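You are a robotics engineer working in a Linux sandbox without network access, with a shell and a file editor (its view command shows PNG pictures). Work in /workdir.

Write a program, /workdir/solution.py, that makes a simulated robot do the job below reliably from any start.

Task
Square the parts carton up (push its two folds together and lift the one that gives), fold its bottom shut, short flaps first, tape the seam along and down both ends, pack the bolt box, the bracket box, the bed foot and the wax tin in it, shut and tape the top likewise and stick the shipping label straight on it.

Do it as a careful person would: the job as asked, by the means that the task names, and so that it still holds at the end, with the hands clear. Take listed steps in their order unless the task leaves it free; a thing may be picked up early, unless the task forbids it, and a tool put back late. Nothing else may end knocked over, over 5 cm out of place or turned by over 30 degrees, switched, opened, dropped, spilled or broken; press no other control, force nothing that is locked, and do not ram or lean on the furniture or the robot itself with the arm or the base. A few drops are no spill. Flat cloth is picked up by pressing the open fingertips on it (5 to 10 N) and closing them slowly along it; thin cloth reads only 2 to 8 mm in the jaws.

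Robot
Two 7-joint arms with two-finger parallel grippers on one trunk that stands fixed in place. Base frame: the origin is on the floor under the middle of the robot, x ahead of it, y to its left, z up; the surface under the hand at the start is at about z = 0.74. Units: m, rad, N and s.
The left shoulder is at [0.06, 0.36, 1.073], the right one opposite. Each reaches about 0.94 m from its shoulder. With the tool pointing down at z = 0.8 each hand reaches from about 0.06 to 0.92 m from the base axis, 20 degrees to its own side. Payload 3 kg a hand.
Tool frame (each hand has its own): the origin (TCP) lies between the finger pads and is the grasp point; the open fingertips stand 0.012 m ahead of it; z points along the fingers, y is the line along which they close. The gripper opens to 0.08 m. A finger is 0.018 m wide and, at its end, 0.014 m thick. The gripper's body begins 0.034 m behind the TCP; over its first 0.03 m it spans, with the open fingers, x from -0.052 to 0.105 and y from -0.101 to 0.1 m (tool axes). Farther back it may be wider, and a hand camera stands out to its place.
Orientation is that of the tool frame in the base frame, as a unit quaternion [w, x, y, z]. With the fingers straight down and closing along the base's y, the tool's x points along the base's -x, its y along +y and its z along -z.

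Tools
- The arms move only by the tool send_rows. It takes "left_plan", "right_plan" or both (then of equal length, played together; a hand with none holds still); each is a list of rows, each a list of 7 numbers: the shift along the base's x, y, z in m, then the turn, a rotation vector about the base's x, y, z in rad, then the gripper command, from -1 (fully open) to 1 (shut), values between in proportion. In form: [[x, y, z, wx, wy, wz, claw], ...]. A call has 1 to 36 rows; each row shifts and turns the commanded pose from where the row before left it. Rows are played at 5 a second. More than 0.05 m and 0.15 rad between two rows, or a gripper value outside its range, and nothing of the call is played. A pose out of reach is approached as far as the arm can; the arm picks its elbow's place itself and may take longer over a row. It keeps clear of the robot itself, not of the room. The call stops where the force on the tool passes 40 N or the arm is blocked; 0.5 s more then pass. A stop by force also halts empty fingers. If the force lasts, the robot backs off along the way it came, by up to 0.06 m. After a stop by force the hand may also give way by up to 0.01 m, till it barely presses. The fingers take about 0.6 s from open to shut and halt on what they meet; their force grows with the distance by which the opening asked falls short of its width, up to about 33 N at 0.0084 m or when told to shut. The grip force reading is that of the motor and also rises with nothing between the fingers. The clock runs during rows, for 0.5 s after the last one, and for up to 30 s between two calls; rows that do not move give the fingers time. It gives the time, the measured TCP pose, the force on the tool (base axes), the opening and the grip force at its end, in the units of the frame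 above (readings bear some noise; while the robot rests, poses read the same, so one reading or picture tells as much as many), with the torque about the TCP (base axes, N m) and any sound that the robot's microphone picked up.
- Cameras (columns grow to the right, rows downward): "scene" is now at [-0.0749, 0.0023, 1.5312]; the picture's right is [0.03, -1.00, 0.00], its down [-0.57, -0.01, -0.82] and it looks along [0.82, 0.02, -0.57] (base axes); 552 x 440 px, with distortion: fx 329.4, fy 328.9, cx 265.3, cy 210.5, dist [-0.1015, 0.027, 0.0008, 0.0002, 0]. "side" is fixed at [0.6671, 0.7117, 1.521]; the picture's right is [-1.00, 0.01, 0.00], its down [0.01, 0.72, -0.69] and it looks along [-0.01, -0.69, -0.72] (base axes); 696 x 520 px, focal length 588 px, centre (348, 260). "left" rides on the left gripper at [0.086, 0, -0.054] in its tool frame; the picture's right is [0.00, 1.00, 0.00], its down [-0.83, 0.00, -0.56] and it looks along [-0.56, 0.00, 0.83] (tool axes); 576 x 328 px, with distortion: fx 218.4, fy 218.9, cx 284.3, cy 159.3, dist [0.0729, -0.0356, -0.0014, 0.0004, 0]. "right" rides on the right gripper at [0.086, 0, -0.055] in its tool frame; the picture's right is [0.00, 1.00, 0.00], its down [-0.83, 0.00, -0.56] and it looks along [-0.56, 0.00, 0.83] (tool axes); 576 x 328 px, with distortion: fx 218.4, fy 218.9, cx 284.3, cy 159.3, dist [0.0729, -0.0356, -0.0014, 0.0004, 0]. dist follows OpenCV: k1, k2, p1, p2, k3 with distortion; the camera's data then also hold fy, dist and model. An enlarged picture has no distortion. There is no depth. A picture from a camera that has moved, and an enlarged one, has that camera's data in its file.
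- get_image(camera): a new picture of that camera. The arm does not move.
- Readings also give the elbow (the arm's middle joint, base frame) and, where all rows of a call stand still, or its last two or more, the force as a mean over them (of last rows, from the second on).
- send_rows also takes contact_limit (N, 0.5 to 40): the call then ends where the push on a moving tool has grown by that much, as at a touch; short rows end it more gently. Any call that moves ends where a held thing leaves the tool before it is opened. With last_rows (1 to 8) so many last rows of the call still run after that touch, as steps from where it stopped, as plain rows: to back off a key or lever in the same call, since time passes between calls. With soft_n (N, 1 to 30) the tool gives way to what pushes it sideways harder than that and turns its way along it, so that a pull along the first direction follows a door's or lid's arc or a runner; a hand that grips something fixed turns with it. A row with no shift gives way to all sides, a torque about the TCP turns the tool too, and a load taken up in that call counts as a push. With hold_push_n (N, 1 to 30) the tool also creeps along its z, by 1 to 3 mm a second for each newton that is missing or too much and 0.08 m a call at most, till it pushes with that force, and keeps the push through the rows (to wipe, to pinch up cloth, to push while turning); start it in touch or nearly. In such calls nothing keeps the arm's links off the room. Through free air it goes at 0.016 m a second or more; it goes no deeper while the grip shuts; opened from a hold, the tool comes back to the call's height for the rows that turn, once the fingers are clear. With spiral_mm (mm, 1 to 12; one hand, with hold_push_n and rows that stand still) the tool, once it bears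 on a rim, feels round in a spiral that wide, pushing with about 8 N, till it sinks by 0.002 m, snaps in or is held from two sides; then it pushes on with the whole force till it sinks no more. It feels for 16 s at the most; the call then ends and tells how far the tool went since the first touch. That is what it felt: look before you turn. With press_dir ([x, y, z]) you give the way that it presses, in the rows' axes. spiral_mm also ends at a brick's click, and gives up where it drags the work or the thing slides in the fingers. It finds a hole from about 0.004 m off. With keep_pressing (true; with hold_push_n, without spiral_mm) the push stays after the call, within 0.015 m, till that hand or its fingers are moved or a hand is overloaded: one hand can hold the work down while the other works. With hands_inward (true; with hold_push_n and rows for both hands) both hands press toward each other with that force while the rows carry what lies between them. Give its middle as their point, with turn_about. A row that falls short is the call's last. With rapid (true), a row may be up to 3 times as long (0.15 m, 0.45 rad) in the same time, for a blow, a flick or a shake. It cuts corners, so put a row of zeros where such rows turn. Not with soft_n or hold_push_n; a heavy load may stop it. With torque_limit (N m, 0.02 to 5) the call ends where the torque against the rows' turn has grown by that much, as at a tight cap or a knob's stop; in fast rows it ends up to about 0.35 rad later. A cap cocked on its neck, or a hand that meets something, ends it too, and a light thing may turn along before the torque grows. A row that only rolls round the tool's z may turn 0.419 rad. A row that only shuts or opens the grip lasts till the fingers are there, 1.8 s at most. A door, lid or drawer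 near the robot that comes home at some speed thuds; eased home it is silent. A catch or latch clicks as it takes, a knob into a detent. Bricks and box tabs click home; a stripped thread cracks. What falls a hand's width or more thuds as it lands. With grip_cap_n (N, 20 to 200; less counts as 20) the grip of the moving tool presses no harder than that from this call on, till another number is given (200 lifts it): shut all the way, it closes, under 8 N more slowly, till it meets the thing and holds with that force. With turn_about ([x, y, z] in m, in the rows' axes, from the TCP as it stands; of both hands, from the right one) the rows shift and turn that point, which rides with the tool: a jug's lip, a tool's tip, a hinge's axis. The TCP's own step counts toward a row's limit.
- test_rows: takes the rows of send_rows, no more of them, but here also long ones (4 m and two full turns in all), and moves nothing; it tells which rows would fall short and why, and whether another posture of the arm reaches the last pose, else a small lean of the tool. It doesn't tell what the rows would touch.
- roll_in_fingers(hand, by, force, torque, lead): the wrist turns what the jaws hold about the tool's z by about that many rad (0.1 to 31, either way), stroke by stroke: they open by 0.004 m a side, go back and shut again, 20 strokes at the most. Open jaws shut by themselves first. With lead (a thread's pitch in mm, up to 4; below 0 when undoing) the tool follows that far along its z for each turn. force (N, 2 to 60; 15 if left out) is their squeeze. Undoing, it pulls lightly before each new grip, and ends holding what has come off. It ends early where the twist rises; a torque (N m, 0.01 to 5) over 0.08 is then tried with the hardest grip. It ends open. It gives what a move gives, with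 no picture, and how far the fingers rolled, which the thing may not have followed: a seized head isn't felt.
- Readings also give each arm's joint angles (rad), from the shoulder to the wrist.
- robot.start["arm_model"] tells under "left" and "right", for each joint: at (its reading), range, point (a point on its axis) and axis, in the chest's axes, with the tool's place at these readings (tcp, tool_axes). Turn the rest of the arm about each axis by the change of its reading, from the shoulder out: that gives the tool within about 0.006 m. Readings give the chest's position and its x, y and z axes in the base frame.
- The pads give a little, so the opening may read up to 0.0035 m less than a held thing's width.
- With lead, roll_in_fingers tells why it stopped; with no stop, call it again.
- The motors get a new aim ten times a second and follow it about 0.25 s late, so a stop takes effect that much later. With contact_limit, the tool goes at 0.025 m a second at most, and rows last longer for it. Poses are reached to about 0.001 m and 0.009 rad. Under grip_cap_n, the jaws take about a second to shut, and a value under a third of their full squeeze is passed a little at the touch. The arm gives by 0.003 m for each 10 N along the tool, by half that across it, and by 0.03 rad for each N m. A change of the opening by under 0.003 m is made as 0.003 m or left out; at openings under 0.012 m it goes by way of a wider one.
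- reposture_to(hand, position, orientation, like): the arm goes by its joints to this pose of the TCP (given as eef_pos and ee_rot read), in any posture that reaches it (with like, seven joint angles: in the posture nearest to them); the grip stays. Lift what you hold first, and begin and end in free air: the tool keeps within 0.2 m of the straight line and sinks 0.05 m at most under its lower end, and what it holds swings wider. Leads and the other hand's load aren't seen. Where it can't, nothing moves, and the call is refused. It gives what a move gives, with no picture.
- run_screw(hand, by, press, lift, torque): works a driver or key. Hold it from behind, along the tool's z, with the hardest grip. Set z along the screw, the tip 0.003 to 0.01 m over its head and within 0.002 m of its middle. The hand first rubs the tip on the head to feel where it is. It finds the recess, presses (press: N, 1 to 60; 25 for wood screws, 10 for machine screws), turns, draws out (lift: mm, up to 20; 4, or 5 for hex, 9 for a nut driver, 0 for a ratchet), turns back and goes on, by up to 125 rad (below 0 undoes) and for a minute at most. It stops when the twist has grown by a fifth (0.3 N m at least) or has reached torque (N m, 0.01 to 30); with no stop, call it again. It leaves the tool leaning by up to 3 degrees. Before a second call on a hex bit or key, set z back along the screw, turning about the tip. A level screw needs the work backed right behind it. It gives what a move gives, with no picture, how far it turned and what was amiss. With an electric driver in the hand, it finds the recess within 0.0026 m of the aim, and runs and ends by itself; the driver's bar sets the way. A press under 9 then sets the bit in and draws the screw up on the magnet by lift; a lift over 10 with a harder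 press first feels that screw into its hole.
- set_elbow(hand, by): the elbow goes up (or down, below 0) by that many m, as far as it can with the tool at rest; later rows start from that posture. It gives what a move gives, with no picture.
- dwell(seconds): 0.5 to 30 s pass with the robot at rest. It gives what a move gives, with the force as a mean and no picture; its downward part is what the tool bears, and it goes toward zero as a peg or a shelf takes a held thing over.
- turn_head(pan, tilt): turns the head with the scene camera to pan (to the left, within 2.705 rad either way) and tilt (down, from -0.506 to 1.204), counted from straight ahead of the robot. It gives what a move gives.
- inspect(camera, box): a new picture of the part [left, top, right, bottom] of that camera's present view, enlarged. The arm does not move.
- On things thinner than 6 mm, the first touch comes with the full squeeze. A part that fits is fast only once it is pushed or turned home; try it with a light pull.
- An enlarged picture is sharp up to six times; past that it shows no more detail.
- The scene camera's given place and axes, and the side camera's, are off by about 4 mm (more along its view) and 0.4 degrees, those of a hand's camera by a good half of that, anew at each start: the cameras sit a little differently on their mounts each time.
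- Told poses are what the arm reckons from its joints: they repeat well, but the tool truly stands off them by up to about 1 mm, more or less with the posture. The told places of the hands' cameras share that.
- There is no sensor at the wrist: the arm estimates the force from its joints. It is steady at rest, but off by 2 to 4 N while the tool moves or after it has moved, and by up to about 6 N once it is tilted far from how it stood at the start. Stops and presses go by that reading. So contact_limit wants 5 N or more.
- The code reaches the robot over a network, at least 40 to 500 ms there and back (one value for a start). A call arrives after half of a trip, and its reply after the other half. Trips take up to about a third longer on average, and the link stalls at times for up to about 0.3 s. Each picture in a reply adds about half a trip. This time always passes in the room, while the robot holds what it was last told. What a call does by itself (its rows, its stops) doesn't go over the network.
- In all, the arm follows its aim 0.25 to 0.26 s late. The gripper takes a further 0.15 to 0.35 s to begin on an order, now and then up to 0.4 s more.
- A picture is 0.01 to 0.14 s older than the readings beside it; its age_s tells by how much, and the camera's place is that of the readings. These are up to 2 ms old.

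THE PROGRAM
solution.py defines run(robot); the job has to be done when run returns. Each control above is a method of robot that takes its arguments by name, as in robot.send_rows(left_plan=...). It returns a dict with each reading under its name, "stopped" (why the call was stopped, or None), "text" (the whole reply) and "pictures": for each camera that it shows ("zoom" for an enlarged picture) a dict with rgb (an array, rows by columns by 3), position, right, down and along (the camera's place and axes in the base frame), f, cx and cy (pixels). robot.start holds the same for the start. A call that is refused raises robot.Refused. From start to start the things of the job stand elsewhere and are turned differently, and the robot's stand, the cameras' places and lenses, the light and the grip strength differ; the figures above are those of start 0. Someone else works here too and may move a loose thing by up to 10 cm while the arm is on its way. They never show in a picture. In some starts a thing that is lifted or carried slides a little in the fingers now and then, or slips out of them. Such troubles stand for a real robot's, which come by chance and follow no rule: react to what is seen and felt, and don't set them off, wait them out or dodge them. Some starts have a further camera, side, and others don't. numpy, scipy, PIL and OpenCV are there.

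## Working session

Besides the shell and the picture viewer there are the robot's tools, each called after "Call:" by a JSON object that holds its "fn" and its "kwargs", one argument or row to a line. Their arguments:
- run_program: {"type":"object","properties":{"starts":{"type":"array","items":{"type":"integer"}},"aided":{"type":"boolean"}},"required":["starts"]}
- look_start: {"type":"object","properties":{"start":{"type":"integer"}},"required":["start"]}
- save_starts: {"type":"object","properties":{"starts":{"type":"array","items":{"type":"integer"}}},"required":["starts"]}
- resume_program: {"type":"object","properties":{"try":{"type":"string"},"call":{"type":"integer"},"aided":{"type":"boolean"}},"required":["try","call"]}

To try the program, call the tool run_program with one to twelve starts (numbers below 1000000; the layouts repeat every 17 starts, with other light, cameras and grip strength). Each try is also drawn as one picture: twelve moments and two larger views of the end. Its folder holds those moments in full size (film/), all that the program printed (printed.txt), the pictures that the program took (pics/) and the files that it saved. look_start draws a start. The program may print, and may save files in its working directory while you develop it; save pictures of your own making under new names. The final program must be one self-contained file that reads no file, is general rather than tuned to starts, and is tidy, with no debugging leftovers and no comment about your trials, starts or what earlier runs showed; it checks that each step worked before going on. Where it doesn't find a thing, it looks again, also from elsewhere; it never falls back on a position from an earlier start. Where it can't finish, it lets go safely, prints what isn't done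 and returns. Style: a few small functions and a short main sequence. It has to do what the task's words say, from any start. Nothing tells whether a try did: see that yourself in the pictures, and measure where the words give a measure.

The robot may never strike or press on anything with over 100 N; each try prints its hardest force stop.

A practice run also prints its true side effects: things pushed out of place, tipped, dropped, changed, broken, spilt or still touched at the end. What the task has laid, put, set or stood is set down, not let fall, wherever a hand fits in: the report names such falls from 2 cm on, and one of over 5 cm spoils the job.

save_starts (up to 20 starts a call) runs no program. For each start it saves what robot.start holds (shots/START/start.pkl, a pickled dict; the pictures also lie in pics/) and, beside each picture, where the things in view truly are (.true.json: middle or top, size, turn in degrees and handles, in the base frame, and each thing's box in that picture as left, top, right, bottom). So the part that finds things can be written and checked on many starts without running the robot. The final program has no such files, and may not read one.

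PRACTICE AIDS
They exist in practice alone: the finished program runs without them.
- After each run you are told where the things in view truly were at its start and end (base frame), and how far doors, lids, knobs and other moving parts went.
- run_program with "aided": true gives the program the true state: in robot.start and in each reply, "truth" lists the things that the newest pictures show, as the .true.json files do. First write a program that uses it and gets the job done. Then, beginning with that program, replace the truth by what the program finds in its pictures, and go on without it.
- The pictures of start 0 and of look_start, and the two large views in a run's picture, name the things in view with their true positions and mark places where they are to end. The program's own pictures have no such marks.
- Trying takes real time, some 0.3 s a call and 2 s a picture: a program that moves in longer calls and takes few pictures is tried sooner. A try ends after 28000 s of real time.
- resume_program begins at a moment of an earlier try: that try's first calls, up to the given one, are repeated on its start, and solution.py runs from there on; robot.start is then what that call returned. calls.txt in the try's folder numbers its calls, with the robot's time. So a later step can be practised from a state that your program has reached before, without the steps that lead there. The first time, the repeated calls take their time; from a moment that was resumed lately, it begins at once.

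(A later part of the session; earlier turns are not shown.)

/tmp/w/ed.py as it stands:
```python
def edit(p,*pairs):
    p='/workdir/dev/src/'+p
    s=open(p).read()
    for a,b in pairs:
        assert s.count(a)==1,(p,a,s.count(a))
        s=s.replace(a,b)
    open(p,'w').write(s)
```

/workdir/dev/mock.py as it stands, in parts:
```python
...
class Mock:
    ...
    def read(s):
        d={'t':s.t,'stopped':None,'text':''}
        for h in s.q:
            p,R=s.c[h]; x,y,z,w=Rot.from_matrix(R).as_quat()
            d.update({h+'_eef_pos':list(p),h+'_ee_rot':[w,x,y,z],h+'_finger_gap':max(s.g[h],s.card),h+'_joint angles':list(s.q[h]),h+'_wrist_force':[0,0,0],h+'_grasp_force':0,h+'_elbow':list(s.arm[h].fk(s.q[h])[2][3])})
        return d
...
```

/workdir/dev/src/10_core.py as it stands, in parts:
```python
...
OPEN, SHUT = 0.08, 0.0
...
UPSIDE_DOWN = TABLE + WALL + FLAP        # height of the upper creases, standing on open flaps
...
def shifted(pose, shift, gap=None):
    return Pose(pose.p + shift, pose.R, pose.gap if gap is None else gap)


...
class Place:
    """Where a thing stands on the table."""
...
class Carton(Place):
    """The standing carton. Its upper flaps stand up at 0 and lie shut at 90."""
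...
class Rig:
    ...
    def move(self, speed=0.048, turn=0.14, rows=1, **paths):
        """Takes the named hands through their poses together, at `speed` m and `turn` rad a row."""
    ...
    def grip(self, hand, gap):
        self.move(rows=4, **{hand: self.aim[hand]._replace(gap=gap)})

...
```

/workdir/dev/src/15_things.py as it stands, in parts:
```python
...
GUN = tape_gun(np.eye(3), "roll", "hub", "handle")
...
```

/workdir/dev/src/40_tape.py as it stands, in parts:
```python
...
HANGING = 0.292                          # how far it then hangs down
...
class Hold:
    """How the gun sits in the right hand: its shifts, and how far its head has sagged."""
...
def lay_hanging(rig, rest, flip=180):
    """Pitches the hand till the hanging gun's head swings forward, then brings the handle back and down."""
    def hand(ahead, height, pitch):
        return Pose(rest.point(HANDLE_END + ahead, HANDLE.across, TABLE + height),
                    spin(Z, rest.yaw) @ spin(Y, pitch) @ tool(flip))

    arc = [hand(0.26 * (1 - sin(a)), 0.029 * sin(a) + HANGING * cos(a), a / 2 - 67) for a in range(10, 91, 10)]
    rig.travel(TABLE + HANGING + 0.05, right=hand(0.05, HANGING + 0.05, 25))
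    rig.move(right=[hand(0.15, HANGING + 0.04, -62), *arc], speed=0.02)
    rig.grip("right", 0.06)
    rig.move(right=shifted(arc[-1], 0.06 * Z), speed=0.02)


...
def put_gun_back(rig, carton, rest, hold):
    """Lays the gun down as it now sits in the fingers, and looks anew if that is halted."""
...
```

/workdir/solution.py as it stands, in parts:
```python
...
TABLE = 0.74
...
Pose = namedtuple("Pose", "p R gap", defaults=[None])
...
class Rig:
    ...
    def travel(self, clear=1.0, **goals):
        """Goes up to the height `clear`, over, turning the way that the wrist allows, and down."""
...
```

Call:
{"fn": "resume_program", "kwargs": {
  "try": "071_start241",
  "call": 113,
  "aided": true
}}

```text
start 241: the program ran to its end; ended at 315 s after 19 calls; force stops 0; side effects: none; picture: runs/074_start241/film.png
truly, at the start (base frame, m): parts carton middle [0.715, 0.095, 0.742], turned -90.0 degrees; bolt box middle [0.756, 0.483, 0.756], turned 42.0 degrees; parts carton inside top [0.67, 0.095, 0.818], turned -90.0 degrees; bracket box middle [0.839, -0.41, 0.757], turned 16.0 degrees; bed foot middle [0.892, 0.223, 0.758], turned 115.0 degrees; wax tin middle [0.715, -0.484, 0.752], turned 119.0 degrees; shipping label middle [0.856, 0.33, 0.815], turned -90.0 degrees; parts carton back bottom flap middle [0.626, -0.055, 0.751], turned to 0.0 degrees (shut 90.0, open 0.0); parts carton back wall middle [0.715, -0.055, 0.751], turned to 178.0 degrees (shut 90.0, open 0.0); red tape gun middle [0.764, -0.271, 0.769], turned 10.0 degrees; parts carton back top flap middle [0.804, -0.055, 0.751], turned to 0.0 degrees (shut 90.0, open 0.0); parts carton front bottom flap middle [0.626, 0.095, 0.742], turned to 0.0 degrees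 (shut 90.0, open 0.0); parts carton left bottom flap middle [0.63, 0.13, 0.748], turned to 0.0 degrees (shut 90.0, open 0.0)
truly, at the end (base frame, m): parts carton middle [0.605, -0.007, 0.866], turned -47.0 degrees; bolt box middle [0.756, 0.483, 0.756], turned 42.0 degrees; parts carton inside top [0.662, 0.046, 0.911], turned -47.0 degrees; bracket box middle [0.839, -0.41, 0.757], turned 16.0 degrees; bed foot middle [0.665, 0.34, 0.758], turned 158.0 degrees; wax tin middle [0.715, -0.484, 0.752], turned 119.0 degrees; shipping label middle [0.856, 0.33, 0.815], turned -90.0 degrees; parts carton right bottom flap middle [0.715, -0.01, 0.908], turned to 97.4 degrees (shut 90.0, open 0.0); parts carton left bottom flap middle [0.613, 0.096, 0.912], turned to 91.6 degrees (shut 90.0, open 0.0); parts carton left wall middle [0.588, 0.125, 0.866], turned to 87.5 degrees (shut 90.0, open 0.0); parts carton right wall middle [0.74, -0.039, 0.866], turned to 87.5 degrees (shut 90.0, open 0.0); parts carton front bottom flap middle [0.633, 0.019, 0.917], turned to 90.3 degrees (shut 90.0, open 0.0); parts carton back bottom flap middle [0.694, 0.067, 0.917], turned to 90.5 degrees (shut 90.0, open 0.0); parts carton back wall middle [0.722, 0.093, 0.866], turned to 92.5 degrees (shut 90.0, open 0.0); red tape gun middle [0.766, -0.27, 0.769], turned 10.0 degrees; parts carton left top flap middle [0.588, 0.125, 0.782], turned to 0.0 degrees (shut 90.0, open 0.0)
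truly, parts that move: parts carton back bottom flap turns from 90 (shut) to 0 (open) degrees: 0 at the start, 0 to 90.5 on the way, 90.5 at the end; parts carton back wall turns from 90 (shut) to 0 (open) degrees: 178 at the start, 92.5 to 178 on the way, 92.5 at the end; parts carton back top flap turns from 90 (shut) to 0 (open) degrees: 0 at the start, 0 to 1.5 on the way, 1.5 at the end; parts carton front bottom flap turns from 90 (shut) to 0 (open) degrees: 0 at the start, 0 to 90.3 on the way, 90.3 at the end; parts carton left bottom flap turns from 90 (shut) to 0 (open) degrees: 0 at the start, 0 to 91.6 on the way, 91.6 at the end; parts carton left wall turns from 90 (shut) to 0 (open) degrees: 87.5 at the start, 87.5 to 87.5 on the way, 87.5 at the end; parts carton right wall turns from 90 (shut) to 0 (open) degrees: 87.5 at the start, 87.5 to 87.5 on the way, 87.5 at the end; parts carton left top flap turns from 90 (shut) to 0 (open) degrees: 0 at the start, 0 to 0 on the way, 0 at the end
```

```bash
cd /workdir; cat runs/074_start241/log.txt | cut -c1-200
```

```text
268.8 #2 L01 * x0.663 y0.043 ya-47 DN lo90 sh92
   hold al-2.3 ac0.0 up0.0 sag3.1 true al1.7 y-1.0 sag-0.6 gap 22.2 m0.98
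279.3 #7 L02 * x0.663 y0.043 ya-47 DN lo90 sh94 | red tape gun 0.769,-0.247,0.946 y-38 t87
   hold al-1.3 ac0.0 up0.0 sag1.8 true al1.6 y-1.0 sag-0.1 gap 22.0 m0.99
.289.8 #10 lay_gun_down/gr r F0,-1,2 e-0,1,-0 g60.0
306.3 #16 L03 tape x0.663 y0.043 ya-47 DN lo90 sh94
   saw DN lo106 sh93 e1,-1,-0.6
   seam 45 49 49 50 50 55 56 56 55 56
   saw DN lo90 sh95 e1,0,-1.0
   seam 44 48 49 50 50 54 56 56 55 56
313.6 #19 L04 tape* x0.663 y0.043 ya-47 DN lo90 sh94 | red tape gun 0.766,-0.270,0.769 y10 t0
   tape_down_ends 45 45 46 42 75 72 71 66
DONE t=314
```

```bash
cd /workdir; cat > dev/t34.py <<'E'

FIRST=5; LAST=6; RAISE=0.045
_sh=see_hold; _n=[0]
def see_hold(rig,start,**k):
    _n[0]+=1
    if _n[0]==2:
        rig.move(right=shifted(rig.aim['right'],RAISE*Z),speed=0.02); rig.grip('right',0.027); rig.grip('right',SHUT)
    return _sh(rig,start,**k)
def prepare(job):
    rig=job.rig; job.gun_rest=Place(0.764,-0.271,10); job.astray.add(GUN.name)
    put_gun_back(rig, Carton(0.66,0.045,-46,UPSIDE_DOWN,90,95), job.gun_rest, Hold())
E
dev/mk t34.py
```

```text
(no output)
```

Call:
{"fn": "resume_program", "kwargs": {
  "try": "071_start241",
  "call": 113,
  "aided": true
}}

```text
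start 241: the program ran to its end; ended at 327 s after 23 calls; force stops 0; side effects: none; picture: runs/075_start241/film.png
truly, at the start (base frame, m): parts carton middle [0.715, 0.095, 0.742], turned -90.0 degrees; bolt box middle [0.756, 0.483, 0.756], turned 42.0 degrees; parts carton inside top [0.67, 0.095, 0.818], turned -90.0 degrees; bracket box middle [0.839, -0.41, 0.757], turned 16.0 degrees; bed foot middle [0.892, 0.223, 0.758], turned 115.0 degrees; wax tin middle [0.715, -0.484, 0.752], turned 119.0 degrees; shipping label middle [0.856, 0.33, 0.815], turned -90.0 degrees; parts carton back bottom flap middle [0.626, -0.055, 0.751], turned to 0.0 degrees (shut 90.0, open 0.0); parts carton back wall middle [0.715, -0.055, 0.751], turned to 178.0 degrees (shut 90.0, open 0.0); red tape gun middle [0.764, -0.271, 0.769], turned 10.0 degrees; parts carton back top flap middle [0.804, -0.055, 0.751], turned to 0.0 degrees (shut 90.0, open 0.0); parts carton front bottom flap middle [0.626, 0.095, 0.742], turned to 0.0 degrees (shut 90.0, open 0.0); parts carton left bottom flap middle [0.63, 0.13, 0.748], turned to 0.0 degrees (shut 90.0, open 0.0)
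truly, at the end (base frame, m): parts carton middle [0.605, -0.007, 0.866], turned -47.0 degrees; bolt box middle [0.756, 0.483, 0.756], turned 42.0 degrees; parts carton inside top [0.662, 0.046, 0.911], turned -47.0 degrees; bracket box middle [0.839, -0.41, 0.757], turned 16.0 degrees; bed foot middle [0.665, 0.34, 0.758], turned 158.0 degrees; wax tin middle [0.715, -0.484, 0.752], turned 119.0 degrees; shipping label middle [0.856, 0.33, 0.815], turned -90.0 degrees; parts carton left bottom flap middle [0.613, 0.096, 0.912], turned to 91.6 degrees (shut 90.0, open 0.0); parts carton right bottom flap middle [0.715, -0.01, 0.908], turned to 97.4 degrees (shut 90.0, open 0.0); parts carton left wall middle [0.588, 0.125, 0.866], turned to 87.5 degrees (shut 90.0, open 0.0); parts carton right wall middle [0.74, -0.039, 0.866], turned to 87.5 degrees (shut 90.0, open 0.0); parts carton front bottom flap middle [0.633, 0.019, 0.917], turned to 90.3 degrees (shut 90.0, open 0.0); parts carton back bottom flap middle [0.694, 0.067, 0.917], turned to 90.5 degrees (shut 90.0, open 0.0); parts carton back wall middle [0.722, 0.093, 0.866], turned to 92.5 degrees (shut 90.0, open 0.0); red tape gun middle [0.766, -0.271, 0.769], turned 10.0 degrees; parts carton left top flap middle [0.588, 0.125, 0.782], turned to 0.0 degrees (shut 90.0, open 0.0)
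truly, parts that move: parts carton back bottom flap turns from 90 (shut) to 0 (open) degrees: 0 at the start, 0 to 90.5 on the way, 90.5 at the end; parts carton back wall turns from 90 (shut) to 0 (open) degrees: 178 at the start, 92.5 to 178 on the way, 92.5 at the end; parts carton back top flap turns from 90 (shut) to 0 (open) degrees: 0 at the start, 0 to 1.5 on the way, 1.5 at the end; parts carton front bottom flap turns from 90 (shut) to 0 (open) degrees: 0 at the start, 0 to 90.3 on the way, 90.3 at the end; parts carton left bottom flap turns from 90 (shut) to 0 (open) degrees: 0 at the start, 0 to 91.6 on the way, 91.6 at the end; parts carton left wall turns from 90 (shut) to 0 (open) degrees: 87.5 at the start, 87.5 to 87.5 on the way, 87.5 at the end; parts carton right wall turns from 90 (shut) to 0 (open) degrees: 87.5 at the start, 87.5 to 87.5 on the way, 87.5 at the end; parts carton left top flap turns from 90 (shut) to 0 (open) degrees: 0 at the start, 0 to 0 on the way, 0 at the end
```

```bash
cd /workdir; cat runs/075_start241/log.txt | cut -c1-200; cat > dev/t35.py <<'E'

FIRST=5; LAST=6; REST={239:-0.271,233:-0.321}
def prepare(job):
    job.gun_rest=Place(0.764,-0.271,10); job.astray.add(GUN.name)
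E
dev/mk t35.py
```

```text
268.8 #2 L01 * x0.663 y0.043 ya-47 DN lo90 sh92
   hold al-2.3 ac0.0 up0.0 sag3.1 true al1.7 y-1.0 sag-0.6 gap 22.2 m0.98
.282.1 #7 see_hold/gr r F-1,1,5 e-0,0,-0 g28.1
.284.1 #8 see_hold/gr r F-2,0,5 e-0,0,0 g27.2
285.8 #10 L02 * x0.663 y0.043 ya-47 DN lo90 sh94 | red tape gun 0.762,-0.245,0.894 y-53 t90
   hold al90.0 ac0.0 up0.0 sag0.0 true al93.6 y4.0 sag2.5 gap 27.2 m0.57
.291.2 #11 lay_hanging/tr r F0,1,-6 e-1,-0,0 g21.9
.302.9 #14 lay_hanging/gr r F0,0,0 e-0,0,0 g60.0
319.3 #20 L03 tape x0.663 y0.043 ya-47 DN lo90 sh94
   saw DN lo106 sh91 e1,-1,-1.0
   seam 44 48 50 51 51 54 55 56 55 56
   saw DN lo90 sh95 e2,-1,-1.0
   seam 44 48 51 52 50 54 55 56 55 57
326.1 #23 L04 tape* x0.663 y0.043 ya-47 DN lo90 sh94 | red tape gun 0.766,-0.271,0.769 y10 t0
   tape_down_ends 46 45 46 37 76 73 73 70
DONE t=326
```

Call:
{"fn": "resume_program", "kwargs": {
  "try": "071_start239",
  "call": 110,
  "aided": true
}}

```text
start 239: the program ran to its end; ended at 350 s after 45 calls; force stops 0; side effects: none; picture: runs/076_start239/film.png
truly, at the start (base frame, m): parts carton middle [0.666, 0.1, 0.742], turned -87.0 degrees; bolt box middle [0.656, 0.502, 0.756], turned -43.0 degrees; parts carton inside top [0.621, 0.097, 0.818], turned -87.0 degrees; bracket box middle [0.848, -0.452, 0.757], turned 146.0 degrees; bed foot middle [0.652, 0.374, 0.758], turned -129.0 degrees; wax tin middle [0.749, -0.496, 0.752], turned 57.0 degrees; shipping label middle [0.906, 0.235, 0.815], turned -83.0 degrees; parts carton right bottom flap middle [0.59, -0.089, 0.744], turned to -0.0 degrees (shut 90.0, open 0.0); parts carton back bottom flap middle [0.585, -0.054, 0.751], turned to 0.0 degrees (shut 90.0, open 0.0);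 parts carton left bottom flap middle [0.579, 0.131, 0.748], turned to 0.0 degrees (shut 90.0, open 0.0); parts carton back wall middle [0.673, -0.05, 0.751], turned to 178.0 degrees (shut 90.0, open 0.0); parts carton left wall middle [0.664, 0.135, 0.748], turned to 2.0 degrees (shut 90.0, open 0.0); parts carton front bottom flap middle [0.577, 0.095, 0.742], turned to 0.0 degrees (shut 90.0, open 0.0); red tape gun middle [0.764, -0.271, 0.769], turned 10.0 degrees; parts carton back top flap middle [0.762, -0.046, 0.751], turned to 0.0 degrees (shut 90.0, open 0.0); parts carton left top flap middle [0.749, 0.139, 0.748], turned to 0.0 degrees (shut 90.0, open 0.0)
truly, at the end (base frame, m): parts carton middle [0.602, -0.011, 0.866], turned -46.0 degrees; bolt box middle [0.656, 0.502, 0.756], turned -43.0 degrees; parts carton inside top [0.657, 0.043, 0.911], turned -46.0 degrees; bracket box middle [0.848, -0.452, 0.757], turned 146.0 degrees; bed foot middle [0.652, 0.374, 0.758], turned -129.0 degrees; wax tin middle [0.749, -0.496, 0.752], turned 57.0 degrees; shipping label middle [0.906, 0.235, 0.815], turned -83.0 degrees; parts carton right bottom flap middle [0.712, -0.011, 0.909], turned to 96.8 degrees (shut 90.0, open 0.0); parts carton left bottom flap middle [0.607, 0.092, 0.912], turned to 91.2 degrees (shut 90.0, open 0.0); parts carton right wall middle [0.738, -0.039, 0.866], turned to 87.6 degrees (shut 90.0, open 0.0); parts carton left wall middle [0.581, 0.12, 0.866], turned to 87.6 degrees (shut 90.0, open 0.0); parts carton front bottom flap middle [0.63, 0.016, 0.917], turned to 90.3 degrees (shut 90.0, open 0.0); parts carton back bottom flap middle [0.689, 0.065, 0.917], turned to 90.4 degrees (shut 90.0, open 0.0); parts carton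 back wall middle [0.716, 0.092, 0.866], turned to 92.4 degrees (shut 90.0, open 0.0); red tape gun middle [0.762, -0.275, 0.769], turned 11.0 degrees; parts carton right top flap middle [0.737, -0.039, 0.782], turned to 0.3 degrees (shut 90.0, open 0.0)
truly, parts that move: parts carton right bottom flap turns from 90 (shut) to 0 (open) degrees: -0 at the start, -0 to 170.1 on the way, 96.8 at the end; parts carton back bottom flap turns from 90 (shut) to 0 (open) degrees: 0 at the start, -2.4 to 90.5 on the way, 90.4 at the end; parts carton left bottom flap turns from 90 (shut) to 0 (open) degrees: 0 at the start, 0 to 156.9 on the way, 91.2 at the end; parts carton back wall turns from 90 (shut) to 0 (open) degrees: 178 at the start, 45 to 178 on the way, 92.4 at the end; parts carton left wall turns from 90 (shut) to 0 (open) degrees: 2 at the start, 2 to 135.1 on the way, 87.6 at the end; parts carton front bottom flap turns from 90 (shut) to 0 (open) degrees: 0 at the start, -1.4 to 90.4 on the way, 90.3 at the end; parts carton back top flap turns from 90 (shut) to 0 (open) degrees: 0 at the start, 0 to 1.3 on the way, 1.1 at the end; parts carton left top flap turns from 90 (shut) to 0 (open) degrees: 0 at the start, 0 to 0 on the way, 0 at the end
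```

```bash
cd /workdir; cat runs/076_start239/log.txt | cut -c1-200; sed -i 's/Place(0.764,-0.271,10)/Place(0.764,-0.321,10)/' dev/t35.py; dev/mk t35.py
```

```text
238.4 #3 L01 tape x0.663 y0.053 ya-47 DN lo90 sh94
   saw DN lo90 sh95 e-1,0,0.2
!  FALLEN red tape gun 1 2 x0.881 y-0.072 ya12
243.5 #6 L02 tape x0.663 y0.053 ya-47 DN lo90 sh94
!  FALLEN red tape gun 1 4 x0.880 y-0.073 ya12
249.6 #9 L03 tape x0.663 y0.053 ya-47 DN lo90 sh94
!  FALLEN red tape gun 1 6 x0.880 y-0.073 ya12
   seam 43 49 49 51 48 51 54 52 50 46
!  drag x0.880 y-0.073 ya12 x0.880 y-0.193 ya12
.265.7 #12 drag/pr r F-7,-4,5 e-0,-1,4 g0.0
273.9 #16 L04 tape x0.663 y0.053 ya-47 DN lo90 sh94
   saw DN lo84 sh93 e-1,0,0.1
!  FALLEN red tape gun 1 2 x0.880 y-0.185 ya10
277.9 #19 L05 tape x0.663 y0.053 ya-47 DN lo90 sh94
!  FALLEN red tape gun 1 4 x0.877 y-0.187 ya10
282.8 #22 L06 tape x0.663 y0.053 ya-47 DN lo90 sh94
!  FALLEN red tape gun 1 6 x0.877 y-0.187 ya10
   seam 44 47 50 50 53 48 53 52 52 49
289.9 #24 L07 tape* x0.663 y0.053 ya-47 DN lo90 sh91
   near red tape gun moved 4,2,0 e5.9,-0.4,-0.5
!  hang_and_lay x0.764 y-0.271 ya10
.294.0 #26 grip_handle/gr r F-3,0,-2 e-0,-0,-0 g22.0
.316.0 #31 lay_hanging/gr r F-2,-2,-2 e-0,1,-0 g59.8
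323.7 #35 L08 tape x0.628 y0.085 ya-51 DN lo90 sh94
   saw DN lo90 sh95 e-1,1,0.2
   seam 23 34 40 44 50 52 51 52 54 54
!  drag_carton x0.627 y0.086 ya-51 DN lo90 sh95 x0.660 y0.040 ya-45 UP lo-65 sh-42
.334.5 #37 drag_carton/bo l F-1,1,2 e-0,1,3 g79.6
342.9 #42 L09 tape x0.659 y0.040 ya-46 DN lo90 sh94
   saw DN lo92 sh93 e-1,-0,0.4
   seam 43 48 51 52 48 54 52 53 47 48
   saw DN lo90 sh95 e-1,-0,0.4
   seam 43 48 51 52 48 54 52 53 47 48
349.1 #45 L10 tape* x0.659 y0.040 ya-46 DN lo90 sh94 | red tape gun 0.762,-0.275,0.769 y11 t0
   tape_down_ends 44 46 45 39 83 78 70 75
DONE t=349
```

Call:
{"fn": "resume_program", "kwargs": {
  "try": "071_start233",
  "call": 136,
  "aided": true
}}

```text
start 233: the program ran to its end; ended at 540 s after 119 calls; force stops 0; side effects: none; picture: runs/077_start233/film.png
truly, at the start (base frame, m): parts carton middle [0.715, 0.045, 0.742], turned -90.0 degrees; bolt box middle [0.611, 0.328, 0.756], turned -166.0 degrees; parts carton inside top [0.67, 0.045, 0.818], turned -90.0 degrees; bracket box middle [0.864, -0.484, 0.757], turned 118.0 degrees; bed foot middle [0.852, 0.394, 0.758], turned -37.0 degrees; wax tin middle [0.68, -0.487, 0.752], turned 27.0 degrees; shipping label middle [0.856, 0.28, 0.815], turned -90.0 degrees; parts carton back bottom flap middle [0.626, -0.105, 0.751], turned to 0.0 degrees (shut 90.0, open 0.0); parts carton right wall middle [0.715, -0.14, 0.744], turned to 2.0 degrees (shut 90.0, open 0.0); parts carton back wall middle [0.715, -0.105, 0.751], turned to 178.0 degrees (shut 90.0, open 0.0); red tape gun middle [0.764, -0.321, 0.769], turned 10.0 degrees; parts carton front bottom flap middle [0.626, 0.045, 0.742], turned to 0.0 degrees (shut 90.0, open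 0.0); parts carton left bottom flap middle [0.63, 0.08, 0.748], turned to 0.0 degrees (shut 90.0, open 0.0); parts carton back top flap middle [0.804, -0.105, 0.751], turned to 0.0 degrees (shut 90.0, open 0.0)
truly, at the end (base frame, m): parts carton middle [0.597, -0.004, 0.866], turned -47.0 degrees; bolt box middle [0.611, 0.328, 0.756], turned -166.0 degrees; parts carton inside top [0.654, 0.048, 0.911], turned -47.0 degrees; bracket box middle [0.864, -0.484, 0.757], turned 118.0 degrees; bed foot middle [0.852, 0.394, 0.758], turned -37.0 degrees; wax tin middle [0.68, -0.487, 0.752], turned 27.0 degrees; shipping label middle [0.856, 0.28, 0.815], turned -90.0 degrees; parts carton right bottom flap middle [0.707, -0.008, 0.909], turned to 96.4 degrees (shut 90.0, open 0.0); parts carton left bottom flap middle [0.605, 0.099, 0.912], turned to 91.3 degrees (shut 90.0, open 0.0); parts carton left wall middle [0.58, 0.128, 0.866], turned to 87.5 degrees (shut 90.0, open 0.0); parts carton right wall middle [0.731, -0.037, 0.866], turned to 87.5 degrees (shut 90.0, open 0.0); parts carton front bottom flap middle [0.625, 0.022, 0.917], turned to 90.3 degrees (shut 90.0, open 0.0); parts carton back bottom flap middle [0.686, 0.07, 0.917], turned to 90.4 degrees (shut 90.0, open 0.0); parts carton back wall middle [0.715, 0.095, 0.866], turned to 92.5 degrees (shut 90.0, open 0.0); parts carton left top flap middle [0.58, 0.128, 0.782], turned to 0.0 degrees (shut 90.0, open 0.0); parts carton right top flap middle [0.732, -0.037, 0.782], turned to -0.7 degrees (shut 90.0, open 0.0)
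truly, parts that move: parts carton back bottom flap turns from 90 (shut) to 0 (open) degrees: 0 at the start, -2.3 to 90.5 on the way, 90.4 at the end; parts carton right wall turns from 90 (shut) to 0 (open) degrees: 2 at the start, 2 to 135.1 on the way, 87.5 at the end; parts carton back wall turns from 90 (shut) to 0 (open) degrees: 178 at the start, 45 to 178 on the way, 92.5 at the end; parts carton front bottom flap turns from 90 (shut) to 0 (open) degrees: 0 at the start, -1.5 to 90.4 on the way, 90.3 at the end; parts carton left bottom flap turns from 90 (shut) to 0 (open) degrees: 0 at the start, 0 to 156.9 on the way, 91.3 at the end; parts carton back top flap turns from 90 (shut) to 0 (open) degrees: 0 at the start, 0 to 1.9 on the way, 1.7 at the end; parts carton left wall turns from 90 (shut) to 0 (open) degrees: 2 at the start, 2 to 135.1 on the way, 87.5 at the end; parts carton left top flap turns from 90 (shut) to 0 (open) degrees: 0 at the start, 0 to 0 on the way, 0 at the end
```

```bash
cd /workdir; cat runs/077_start233/log.txt | cut -c1-200
```

```text
287.7 #3 L01 tape x0.652 y0.047 ya-48 DN lo90 sh93
   saw DN lo90 sh95 e-1,-2,-0.8
!  FALLEN red tape gun 3 2 x0.962 y-0.165 ya150
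291.4 #6 L02 tape x0.652 y0.047 ya-48 DN lo90 sh93
!  FALLEN red tape gun 3 4 x0.962 y-0.165 ya150
296.5 #9 L03 tape x0.652 y0.047 ya-48 DN lo90 sh93
!  FALLEN red tape gun 3 6 x0.962 y-0.165 ya150
   seam 0 0 0 0 -1 1 0 0 0 7
!  tip_over x0.962 y-0.165 ya150
!  drag x0.962 y-0.165 ya150 x0.722 y-0.195 ya150
.310.1 #12 drag/pr r F1,-1,11 e1,-1,5 g0.0
323.7 #17 L04 tape x0.652 y0.047 ya-48 DN lo90 sh93
   saw DN lo90 sh93 e-1,-2,-0.4
!  FALLEN red tape gun 1 2 x0.854 y-0.250 ya138
327.9 #20 L05 tape x0.652 y0.047 ya-48 DN lo90 sh93 | red tape gun 0.851,-0.248,0.767 y138 t176
!  FALLEN red tape gun 1 4 x0.850 y-0.248 ya138
332.2 #23 L06 tape x0.652 y0.047 ya-48 DN lo90 sh93
!  FALLEN red tape gun 1 6 x0.850 y-0.248 ya138
   seam -1 0 -1 -1 -1 -1 -1 0 -1 4
!  drag x0.850 y-0.248 ya138 x0.730 y-0.248 ya138
.345.8 #26 drag/pr r F-1,0,8 e1,1,3 g0.0
.346.7 #27 drag/pr r F-1,0,10 e1,2,5 g0.0
353.6 #31 L07 tape x0.652 y0.047 ya-48 DN lo90 sh93
   saw DN lo90 sh95 e-1,-3,-0.9
!  FALLEN red tape gun 1 2 x0.734 y-0.253 ya139
357.6 #34 L08 tape x0.652 y0.047 ya-48 DN lo90 sh93 | red tape gun 0.735,-0.251,0.767 y139 t176
!  FALLEN red tape gun 1 4 x0.735 y-0.252 ya140
361.4 #37 L09 tape x0.652 y0.047 ya-48 DN lo90 sh93
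!  FALLEN red tape gun 1 6 x0.735 y-0.252 ya140
   seam 0 -1 -1 0 0 0 0 -1 -1 9
369.9 #39 L10 tape* x0.652 y0.047 ya-48 DN lo90 sh90
   near red tape gun moved 1,0,0 e0.9,-1.1,0.5
!  hang_and_lay x0.764 y-0.321 ya10
.374.0 #41 grip_handle/gr r F0,0,1 e1,-1,-0 g21.9
.380.6 #43 lay_hanging/tr r F-1,-4,-5 e1,0,-1 g21.9
.392.5 #46 lay_hanging/gr r F0,-1,3 e1,-0,-1 g60.0
401.0 #50 L11 tape x0.652 y0.047 ya-48 DN lo90 sh93
   saw DN lo90 sh95 e-0,-2,-0.4
   seam -1 -1 0 0 0 -1 0 0 0 3
   saw DN lo90 sh95 e-0,-1,0.4
   seam 0 0 0 0 0 -2 0 0 -1 0
.410.1 #54 hold_shut/pr l F-2,2,19 e-0,1,8 g79.7
.411.0 #55 hold_shut/pr l F-4,4,26 e-0,1,11 g79.7
417.7 #58 L12 tape* x0.653 y0.047 ya-48 DN lo90 sh93 | red tape gun 0.781,-0.320,0.769 y11 t0
   near red tape gun moved -1,1,1 e1.8,1.0,-0.5
.422.1 #60 grip_handle/gr r F1,0,2 e1,0,-1 g21.9
423.5 #62 L13 tape* x0.653 y0.047 ya-48 DN lo90 sh93
   hold al-0.2 ac0.7 up-2.2 sag0.0 true al-1.9 y-1.0 sag-0.1 gap 21.9 m0.99
431.2 #65 L14 tape* x0.653 y0.046 ya-48 DN lo90 sh93 | red tape gun 0.770,-0.244,0.952 y-22 t91
   hold al-1.2 ac0.7 up-2.2 sag0.7 true al-2.1 y-0.9 sag0.4 gap 21.9 m0.99
436.1 #68 L15 tape* x0.652 y0.046 ya-48 DN lo90 sh93 | red tape gun 0.848,-0.176,0.913 y132 t90
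   hold al-1.9 ac0.7 up-2.2 sag1.6 true al-2.1 y-1.1 sag-0.0 gap 21.9 m0.99
.439.4 #71 lay_tape/pr r F6,-3,-2 e2,-3,0 g21.9
   felt wall -1.0
.441.7 #72 lay_tape r F7,-3,-2 e2,-3,-1 g21.9
454.6 #80 L16 tape* x0.653 y0.046 ya-48 DN lo90 sh93 | red tape gun 0.758,-0.077,1.075 y156 t89
   hold al-1.7 ac0.7 up-2.2 sag1.2 true al-2.3 y-0.7 sag-0.0 gap 21.9 m0.99
.455.8 #81 lay_tape/pr r F3,0,12 e-0,-0,4 g21.9
.456.7 #82 lay_tape/pr r F3,1,14 e-0,-1,5 g21.9
   felt wall -4.3
.458.7 #83 lay_tape r F3,-2,12 e-0,-0,5 g21.9
.464.8 #84 lay_tape l F0,-5,1 e-1,-0,-3 g50.0
.467.4 #86 lay_tape/pr l F-3,-2,22 e-0,-1,7 g50.2
.468.2 #87 lay_tape/pr l F-4,-2,26 e0,-1,10 g50.2
.471.5 #88 lay_tape r F4,0,12 e-0,-1,5 g21.9
.481.5 #91 lay_tape/pr r F-3,7,2 e-0,-0,0 g21.9
.482.3 #92 lay_tape/pr r F-5,9,4 e-2,1,0 g22.1
.483.2 #93 lay_tape/pr r F-6,9,3 e-2,1,1 g22.4
.484.0 #94 lay_tape/pr r F-6,10,4 e-3,2,1 g22.4
.484.9 #95 lay_tape/pr r F-6,10,4 e-3,2,2 g22.6
   felt wall 1.5
.487.1 #96 lay_tape r F-3,6,4 e-2,1,2 g22.4
.490.0 #97 lay_tape r F-7,10,11 e-5,3,6 g23.8
.494.8 #99 back_off/gr l F-1,-3,1 e2,-1,12 g70.0
497.9 #102 L17 tape* x0.655 y0.046 ya-47 DN lo90 sh94 | red tape gun 0.548,0.159,1.012 y-54 t88
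   hold al-2.1 ac0.7 up-2.2 sag0.8 true al-2.5 y-1.9 sag-0.9 gap 22.3 m0.99
507.0 #107 L18 tape* x0.655 y0.046 ya-47 DN lo90 sh94 | red tape gun 0.769,-0.246,0.951 y-32 t88
   hold al-1.6 ac0.7 up-2.2 sag0.2 true al-2.9 y-1.8 sag-1.0 gap 21.9 m0.99
.517.6 #110 lay_gun_down/gr r F0,1,2 e-1,1,1 g60.0
533.4 #116 L19 tape x0.655 y0.046 ya-47 DN lo90 sh94
   saw DN lo90 sh95 e-1,-1,-0.6
   seam 44 48 52 52 54 54 52 52 52 52
   saw DN lo90 sh95 e-1,-1,-0.6
   seam 44 48 52 52 54 54 52 52 52 52
539.1 #119 L20 tape* x0.655 y0.046 ya-47 DN lo90 sh94 | red tape gun 0.763,-0.322,0.769 y10 t0
   tape_down_ends 41 37 36 38 74 74 71 72
DONE t=539
```

```bash
cd /workdir; python - <<'E'
exec(open('/tmp/w/ed.py').read())
edit('40_tape.py',('''    rig.travel(TABLE + HANGING + 0.05, right=hand(0.05, HANGING + 0.05, 25))
''','''    start = hand(0.05, HANGING + 0.05, 25)
    for R in rig.aim["right"].R, start.R:
        rig.travel(start.p[2], right=Pose(start.p, R))
'''))
E
dev/clean; cat dev/clean; wc -l solution.py; awk 'length>120' solution.py; python -m pyflakes solution.py 2>&1 | head; md5sum solution.py; cp solution.py /tmp/w/sol_078.py
```

```text
402997d3e5517f450b70c719feaa71ea  ../solution.py
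#!/bin/bash
cd /workdir/dev; cat src/[1-8]*.py > ../solution.py; python3 -m py_compile ../solution.py; md5sum ../solution.py
1787 solution.py
python3.13: No module named pyflakes
402997d3e5517f450b70c719feaa71ea  solution.py
```

Call:
{"fn": "run_program", "kwargs": {
  "starts": [242,243,244,245,246,247,248,249,250,251,252,253]
}}

```text
start 242: the program ran to its end; ended at 753 s after 371 calls; force stops 0; side effects: none; picture: runs/078_start242/film.png
truly, at the start (base frame, m): parts carton middle [0.7, 0.094, 0.742], turned -93.0 degrees; bolt box middle [0.626, 0.283, 0.756], turned -10.0 degrees; parts carton inside top [0.656, 0.096, 0.818], turned -93.0 degrees; bracket box middle [0.864, -0.425, 0.757], turned 6.0 degrees; bed foot middle [0.877, 0.049, 0.758], turned 10.0 degrees; wax tin middle [0.736, -0.444, 0.752], turned -89.0 degrees; shipping label middle [0.834, 0.309, 0.815], turned -112.0 degrees; parts carton left bottom flap middle [0.617, 0.133, 0.748], turned to 0.0 degrees (shut 90.0, open 0.0); parts carton back bottom flap middle [0.604, -0.051, 0.751], turned to 0.0 degrees (shut 90.0, open 0.0); parts carton front bottom flap middle [0.612, 0.098, 0.742], turned to 0.0 degrees (shut 90.0, open 0.0); parts carton back wall middle [0.693, -0.056, 0.751], turned to 178.0 degrees (shut 90.0, open 0.0); parts carton left wall middle [0.702, 0.129, 0.748], turned to 2.0 degrees (shut 90.0, open 0.0); red tape gun middle [0.764, -0.271, 0.769], turned 10.0 degrees; parts carton back top flap middle [0.782, -0.06, 0.751], turned to 0.0 degrees (shut 90.0, open 0.0); parts carton left top flap middle [0.787, 0.125, 0.748], turned to 0.0 degrees (shut 90.0, open 0.0); parts carton front top flap middle [0.789, 0.09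, 0.742], turned to 0.0 degrees (shut 90.0, open 0.0)
truly, at the end (base frame, m): parts carton middle [0.608, -0.013, 0.792], turned 136.0 degrees; bolt box middle [0.682, 0.067, 0.759], turned -134.0 degrees; parts carton inside top [0.662, 0.042, 0.748], turned 136.0 degrees; bracket box middle [0.684, 0.067, 0.792], turned 47.0 degrees; bed foot middle [0.628, 0.008, 0.761], turned 55.0 degrees; shipping label middle [0.644, 0.007, 0.845], turned -133.0 degrees; parts carton right top flap middle [0.608, 0.097, 0.838], turned to 91.5 degrees (shut 90.0, open 0.0); parts carton front top flap middle [0.635, 0.015, 0.843], turned to 90.3 degrees (shut 90.0, open 0.0); parts carton back top flap middle [0.685, 0.074, 0.843], turned to 90.2 degrees (shut 90.0, open 0.0); parts carton left top flap middle [0.712, -0.008, 0.838], turned to 91.5 degrees (shut 90.0, open 0.0); parts carton right wall middle [0.58, 0.123, 0.792], turned to 87.6 degrees (shut 90.0, open 0.0)
truly, parts that move: parts carton left bottom flap turns from 90 (shut) to 0 (open) degrees: 0 at the start, 0 to 153.1 on the way, 89.7 at the end; parts carton back bottom flap turns from 90 (shut) to 0 (open) degrees: 0 at the start, -2.4 to 90.4 on the way, 90 at the end; parts carton front bottom flap turns from 90 (shut) to 0 (open) degrees: 0 at the start, -1.5 to 90.4 on the way, 90 at the end; parts carton back wall turns from 90 (shut) to 0 (open) degrees: 178 at the start, 45 to 178 on the way, 92.4 at the end; parts carton left wall turns from 90 (shut) to 0 (open) degrees: 2 at the start, 2 to 135.1 on the way, 87.6 at the end; parts carton back top flap turns from 90 (shut) to 0 (open) degrees: 0 at the start, -113.3 to 90.4 on the way, 90.2 at the end; parts carton left top flap turns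 from 90 (shut) to 0 (open) degrees: 0 at the start, -77.3 to 161.1 on the way, 91.5 at the end; parts carton front top flap turns from 90 (shut) to 0 (open) degrees: 0 at the start, -113.1 to 90.4 on the way, 90.3 at the end
The carton is packed, taped and labelled.

start 243: the program ran to its end; ended at 808 s after 366 calls; force stops 0; side effects: none; picture: runs/078_start243/film.png
truly, at the start (base frame, m): parts carton middle [0.715, 0.095, 0.742], turned -90.0 degrees; bolt box middle [0.692, 0.331, 0.756], turned 173.0 degrees; parts carton inside top [0.67, 0.095, 0.818], turned -90.0 degrees; bracket box middle [0.861, -0.474, 0.757], turned -27.0 degrees; bed foot middle [0.821, 0.45, 0.758], turned -124.0 degrees; wax tin middle [0.759, -0.483, 0.752], turned 63.0 degrees; shipping label middle [0.856, 0.33, 0.815], turned -90.0 degrees; red tape gun middle [0.764, -0.271, 0.769], turned 10.0 degrees; parts carton right bottom flap middle [0.63, -0.09, 0.744], turned to -0.0 degrees (shut 90.0, open 0.0); parts carton back bottom flap middle [0.626, -0.055, 0.751], turned to 0.0 degrees (shut 90.0, open 0.0); parts carton back wall middle [0.715, -0.055, 0.751], turned to 178.0 degrees (shut 90.0, open 0.0); parts carton back top flap middle [0.804, -0.055, 0.751], turned to 0.0 degrees (shut 90.0, open 0.0)
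truly, at the end (base frame, m): parts carton middle [0.608, -0.018, 0.792], turned 136.0 degrees; bolt box middle [0.678, 0.063, 0.759], turned 48.0 degrees; parts carton inside top [0.661, 0.037, 0.748], turned 136.0 degrees; bracket box middle [0.675, 0.06, 0.792], turned 47.0 degrees; bed foot middle [0.624, 0.006, 0.761], turned -168.0 degrees; wax tin middle [0.625, 0.006, 0.792], turned 70.0 degrees; shipping label middle [0.641, 0.004, 0.845], turned -132.0 degrees; parts carton right top flap middle [0.606, 0.092, 0.835], turned to 95.9 degrees (shut 90.0, open 0.0); parts carton front top flap middle [0.634, 0.009, 0.843], turned to 90.3 degrees (shut 90.0, open 0.0); parts carton back top flap middle [0.683, 0.07, 0.843], turned to 90.3 degrees (shut 90.0, open 0.0); parts carton left top flap middle [0.711, -0.013, 0.839], turned to 90.8 degrees (shut 90.0, open 0.0); parts carton right wall middle [0.578, 0.117, 0.792], turned to 87.4 degrees (shut 90.0, open 0.0)
truly, parts that move: parts carton right bottom flap turns from 90 (shut) to 0 (open) degrees: -0 at the start, -0 to 172 on the way, 93.8 at the end; parts carton back bottom flap turns from 90 (shut) to 0 (open) degrees: 0 at the start, -2.4 to 90.5 on the way, 90 at the end; parts carton back wall turns from 90 (shut) to 0 (open) degrees: 178 at the start, 45 to 178 on the way, 92.6 at the end; parts carton back top flap turns from 90 (shut) to 0 (open) degrees: 0 at the start, -114.6 to 90.5 on the way, 90.3 at the end; parts carton left wall turns from 90 (shut) to 0 (open) degrees: 2 at the start, 2 to 135.1 on the way, 87.4 at the end; parts carton left bottom flap turns from 90 (shut) to 0 (open) degrees: 0 at the start, 0 to 157.7 on the way, 89.7 at the end; parts carton front bottom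 flap turns from 90 (shut) to 0 (open) degrees: 0 at the start, -1.5 to 90.4 on the way, 90 at the end; parts carton left top flap turns from 90 (shut) to 0 (open) degrees: 0 at the start, -77.6 to 158.7 on the way, 90.8 at the end
The carton is packed, taped and labelled.

start 244: the program ran to its end; ended at 767 s after 333 calls; force stops 0; side effects: none; picture: runs/078_start244/film.png
truly, at the start (base frame, m): parts carton middle [0.728, 0.211, 0.742], turned -93.0 degrees; bolt box middle [0.681, 0.524, 0.756], turned -153.0 degrees; parts carton inside top [0.684, 0.213, 0.818], turned -93.0 degrees; bracket box middle [0.785, -0.376, 0.757], turned -153.0 degrees; bed foot middle [0.783, 0.569, 0.758], turned -162.0 degrees; wax tin middle [0.656, -0.324, 0.752], turned 166.0 degrees; shipping label middle [0.856, 0.43, 0.815], turned -90.0 degrees; parts carton right bottom flap middle [0.633, 0.031, 0.744], turned to -0.0 degrees (shut 90.0, open 0.0); parts carton back bottom flap middle [0.631, 0.066, 0.751], turned to 0.0 degrees (shut 90.0, open 0.0); parts carton back wall middle [0.72, 0.061, 0.751], turned to 178.0 degrees (shut 90.0, open 0.0); parts carton left bottom flap middle [0.646, 0.251, 0.748], turned to 0.0 degrees (shut 90.0, open 0.0); red tape gun middle [0.764, -0.171, 0.769], turned 10.0 degrees; parts carton front bottom flap middle [0.64, 0.216, 0.742], turned to 0.0 degrees (shut 90.0, open 0.0); parts carton back top flap middle [0.808, 0.056, 0.751], turned to 0.0 degrees (shut 90.0, open 0.0)
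truly, at the end (base frame, m): parts carton middle [0.589, 0.017, 0.792], turned 133.0 degrees; bolt box middle [0.667, 0.089, 0.759], turned -137.0 degrees; parts carton inside top [0.645, 0.069, 0.748], turned 133.0 degrees; bracket box middle [0.668, 0.094, 0.792], turned -136.0 degrees; bed foot middle [0.613, 0.039, 0.761], turned 137.0 degrees; wax tin middle [0.614, 0.039, 0.792], turned 119.0 degrees; shipping label middle [0.625, 0.042, 0.845], turned -136.0 degrees; parts carton right top flap middle [0.594, 0.126, 0.838], turned to 91.8 degrees (shut 90.0, open 0.0); parts carton back top flap middle [0.669, 0.1, 0.843], turned to 90.2 degrees (shut 90.0, open 0.0); parts carton front top flap middle [0.617, 0.043, 0.843], turned to 90.3 degrees (shut 90.0, open 0.0); parts carton right wall middle [0.567, 0.153, 0.792], turned to 87.7 degrees (shut 90.0, open 0.0); parts carton left top flap middle [0.692, 0.017, 0.838], turned to 92.0 degrees (shut 90.0, open 0.0)
truly, parts that move: parts carton right bottom flap turns from 90 (shut) to 0 (open) degrees: -0 at the start, -0 to 169.2 on the way, 93.2 at the end; parts carton back bottom flap turns from 90 (shut) to 0 (open) degrees: 0 at the start, -2.3 to 90.5 on the way, 90 at the end; parts carton back wall turns from 90 (shut) to 0 (open) degrees: 178 at the start, 45 to 178 on the way, 92.3 at the end; parts carton left bottom flap turns from 90 (shut) to 0 (open) degrees: 0 at the start, 0 to 157.4 on the way, 89.7 at the end; parts carton front bottom flap turns from 90 (shut) to 0 (open) degrees: 0 at the start, -1.4 to 90.4 on the way, 90 at the end; parts carton back top flap turns from 90 (shut) to 0 (open) degrees: 0 at the start, -113.9 to 90.4 on the way, 90.2 at the end; parts carton left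 wall turns from 90 (shut) to 0 (open) degrees: 2 at the start, 2 to 135.1 on the way, 87.7 at the end; parts carton left top flap turns from 90 (shut) to 0 (open) degrees: 0 at the start, -75.8 to 160.6 on the way, 92 at the end
The carton is packed, taped and labelled.

start 245: the program ran to its end; ended at 735 s after 346 calls; force stops 0; side effects: none; picture: runs/078_start245/film.png
truly, at the start (base frame, m): parts carton middle [0.657, 0.13, 0.742], turned -72.0 degrees; bolt box middle [0.698, 0.413, 0.756], turned -99.0 degrees; parts carton inside top [0.614, 0.116, 0.818], turned -72.0 degrees; bracket box middle [0.811, -0.325, 0.757], turned 24.0 degrees; bed foot middle [0.905, 0.266, 0.758], turned 133.0 degrees; wax tin middle [0.669, -0.32, 0.752], turned 17.0 degrees; shipping label middle [0.931, 0.38, 0.815], turned -92.0 degrees; parts carton left bottom flap middle [0.565, 0.137, 0.748], turned to 0.0 degrees (shut 90.0, open 0.0); parts carton front bottom flap middle [0.572, 0.103, 0.742], turned to 0.0 degrees (shut 90.0, open 0.0); parts carton left wall middle [0.646, 0.163, 0.748], turned to 2.0 degrees (shut 90.0, open 0.0); parts carton back bottom flap middle [0.618, -0.04, 0.751], turned to 0.0 degrees (shut 90.0, open 0.0); parts carton back wall middle [0.702, -0.013, 0.751], turned to 178.0 degrees (shut 90.0, open 0.0); parts carton left top flap middle [0.727, 0.189, 0.748], turned to 0.0 degrees (shut 90.0, open 0.0); parts carton front top flap middle [0.741, 0.156, 0.742], turned to 0.0 degrees (shut 90.0, open 0.0); red tape gun middle [0.764, -0.171, 0.769], turned 10.0 degrees; parts carton back top flap middle [0.787, 0.014, 0.751], turned to 0.0 degrees (shut 90.0, open 0.0)
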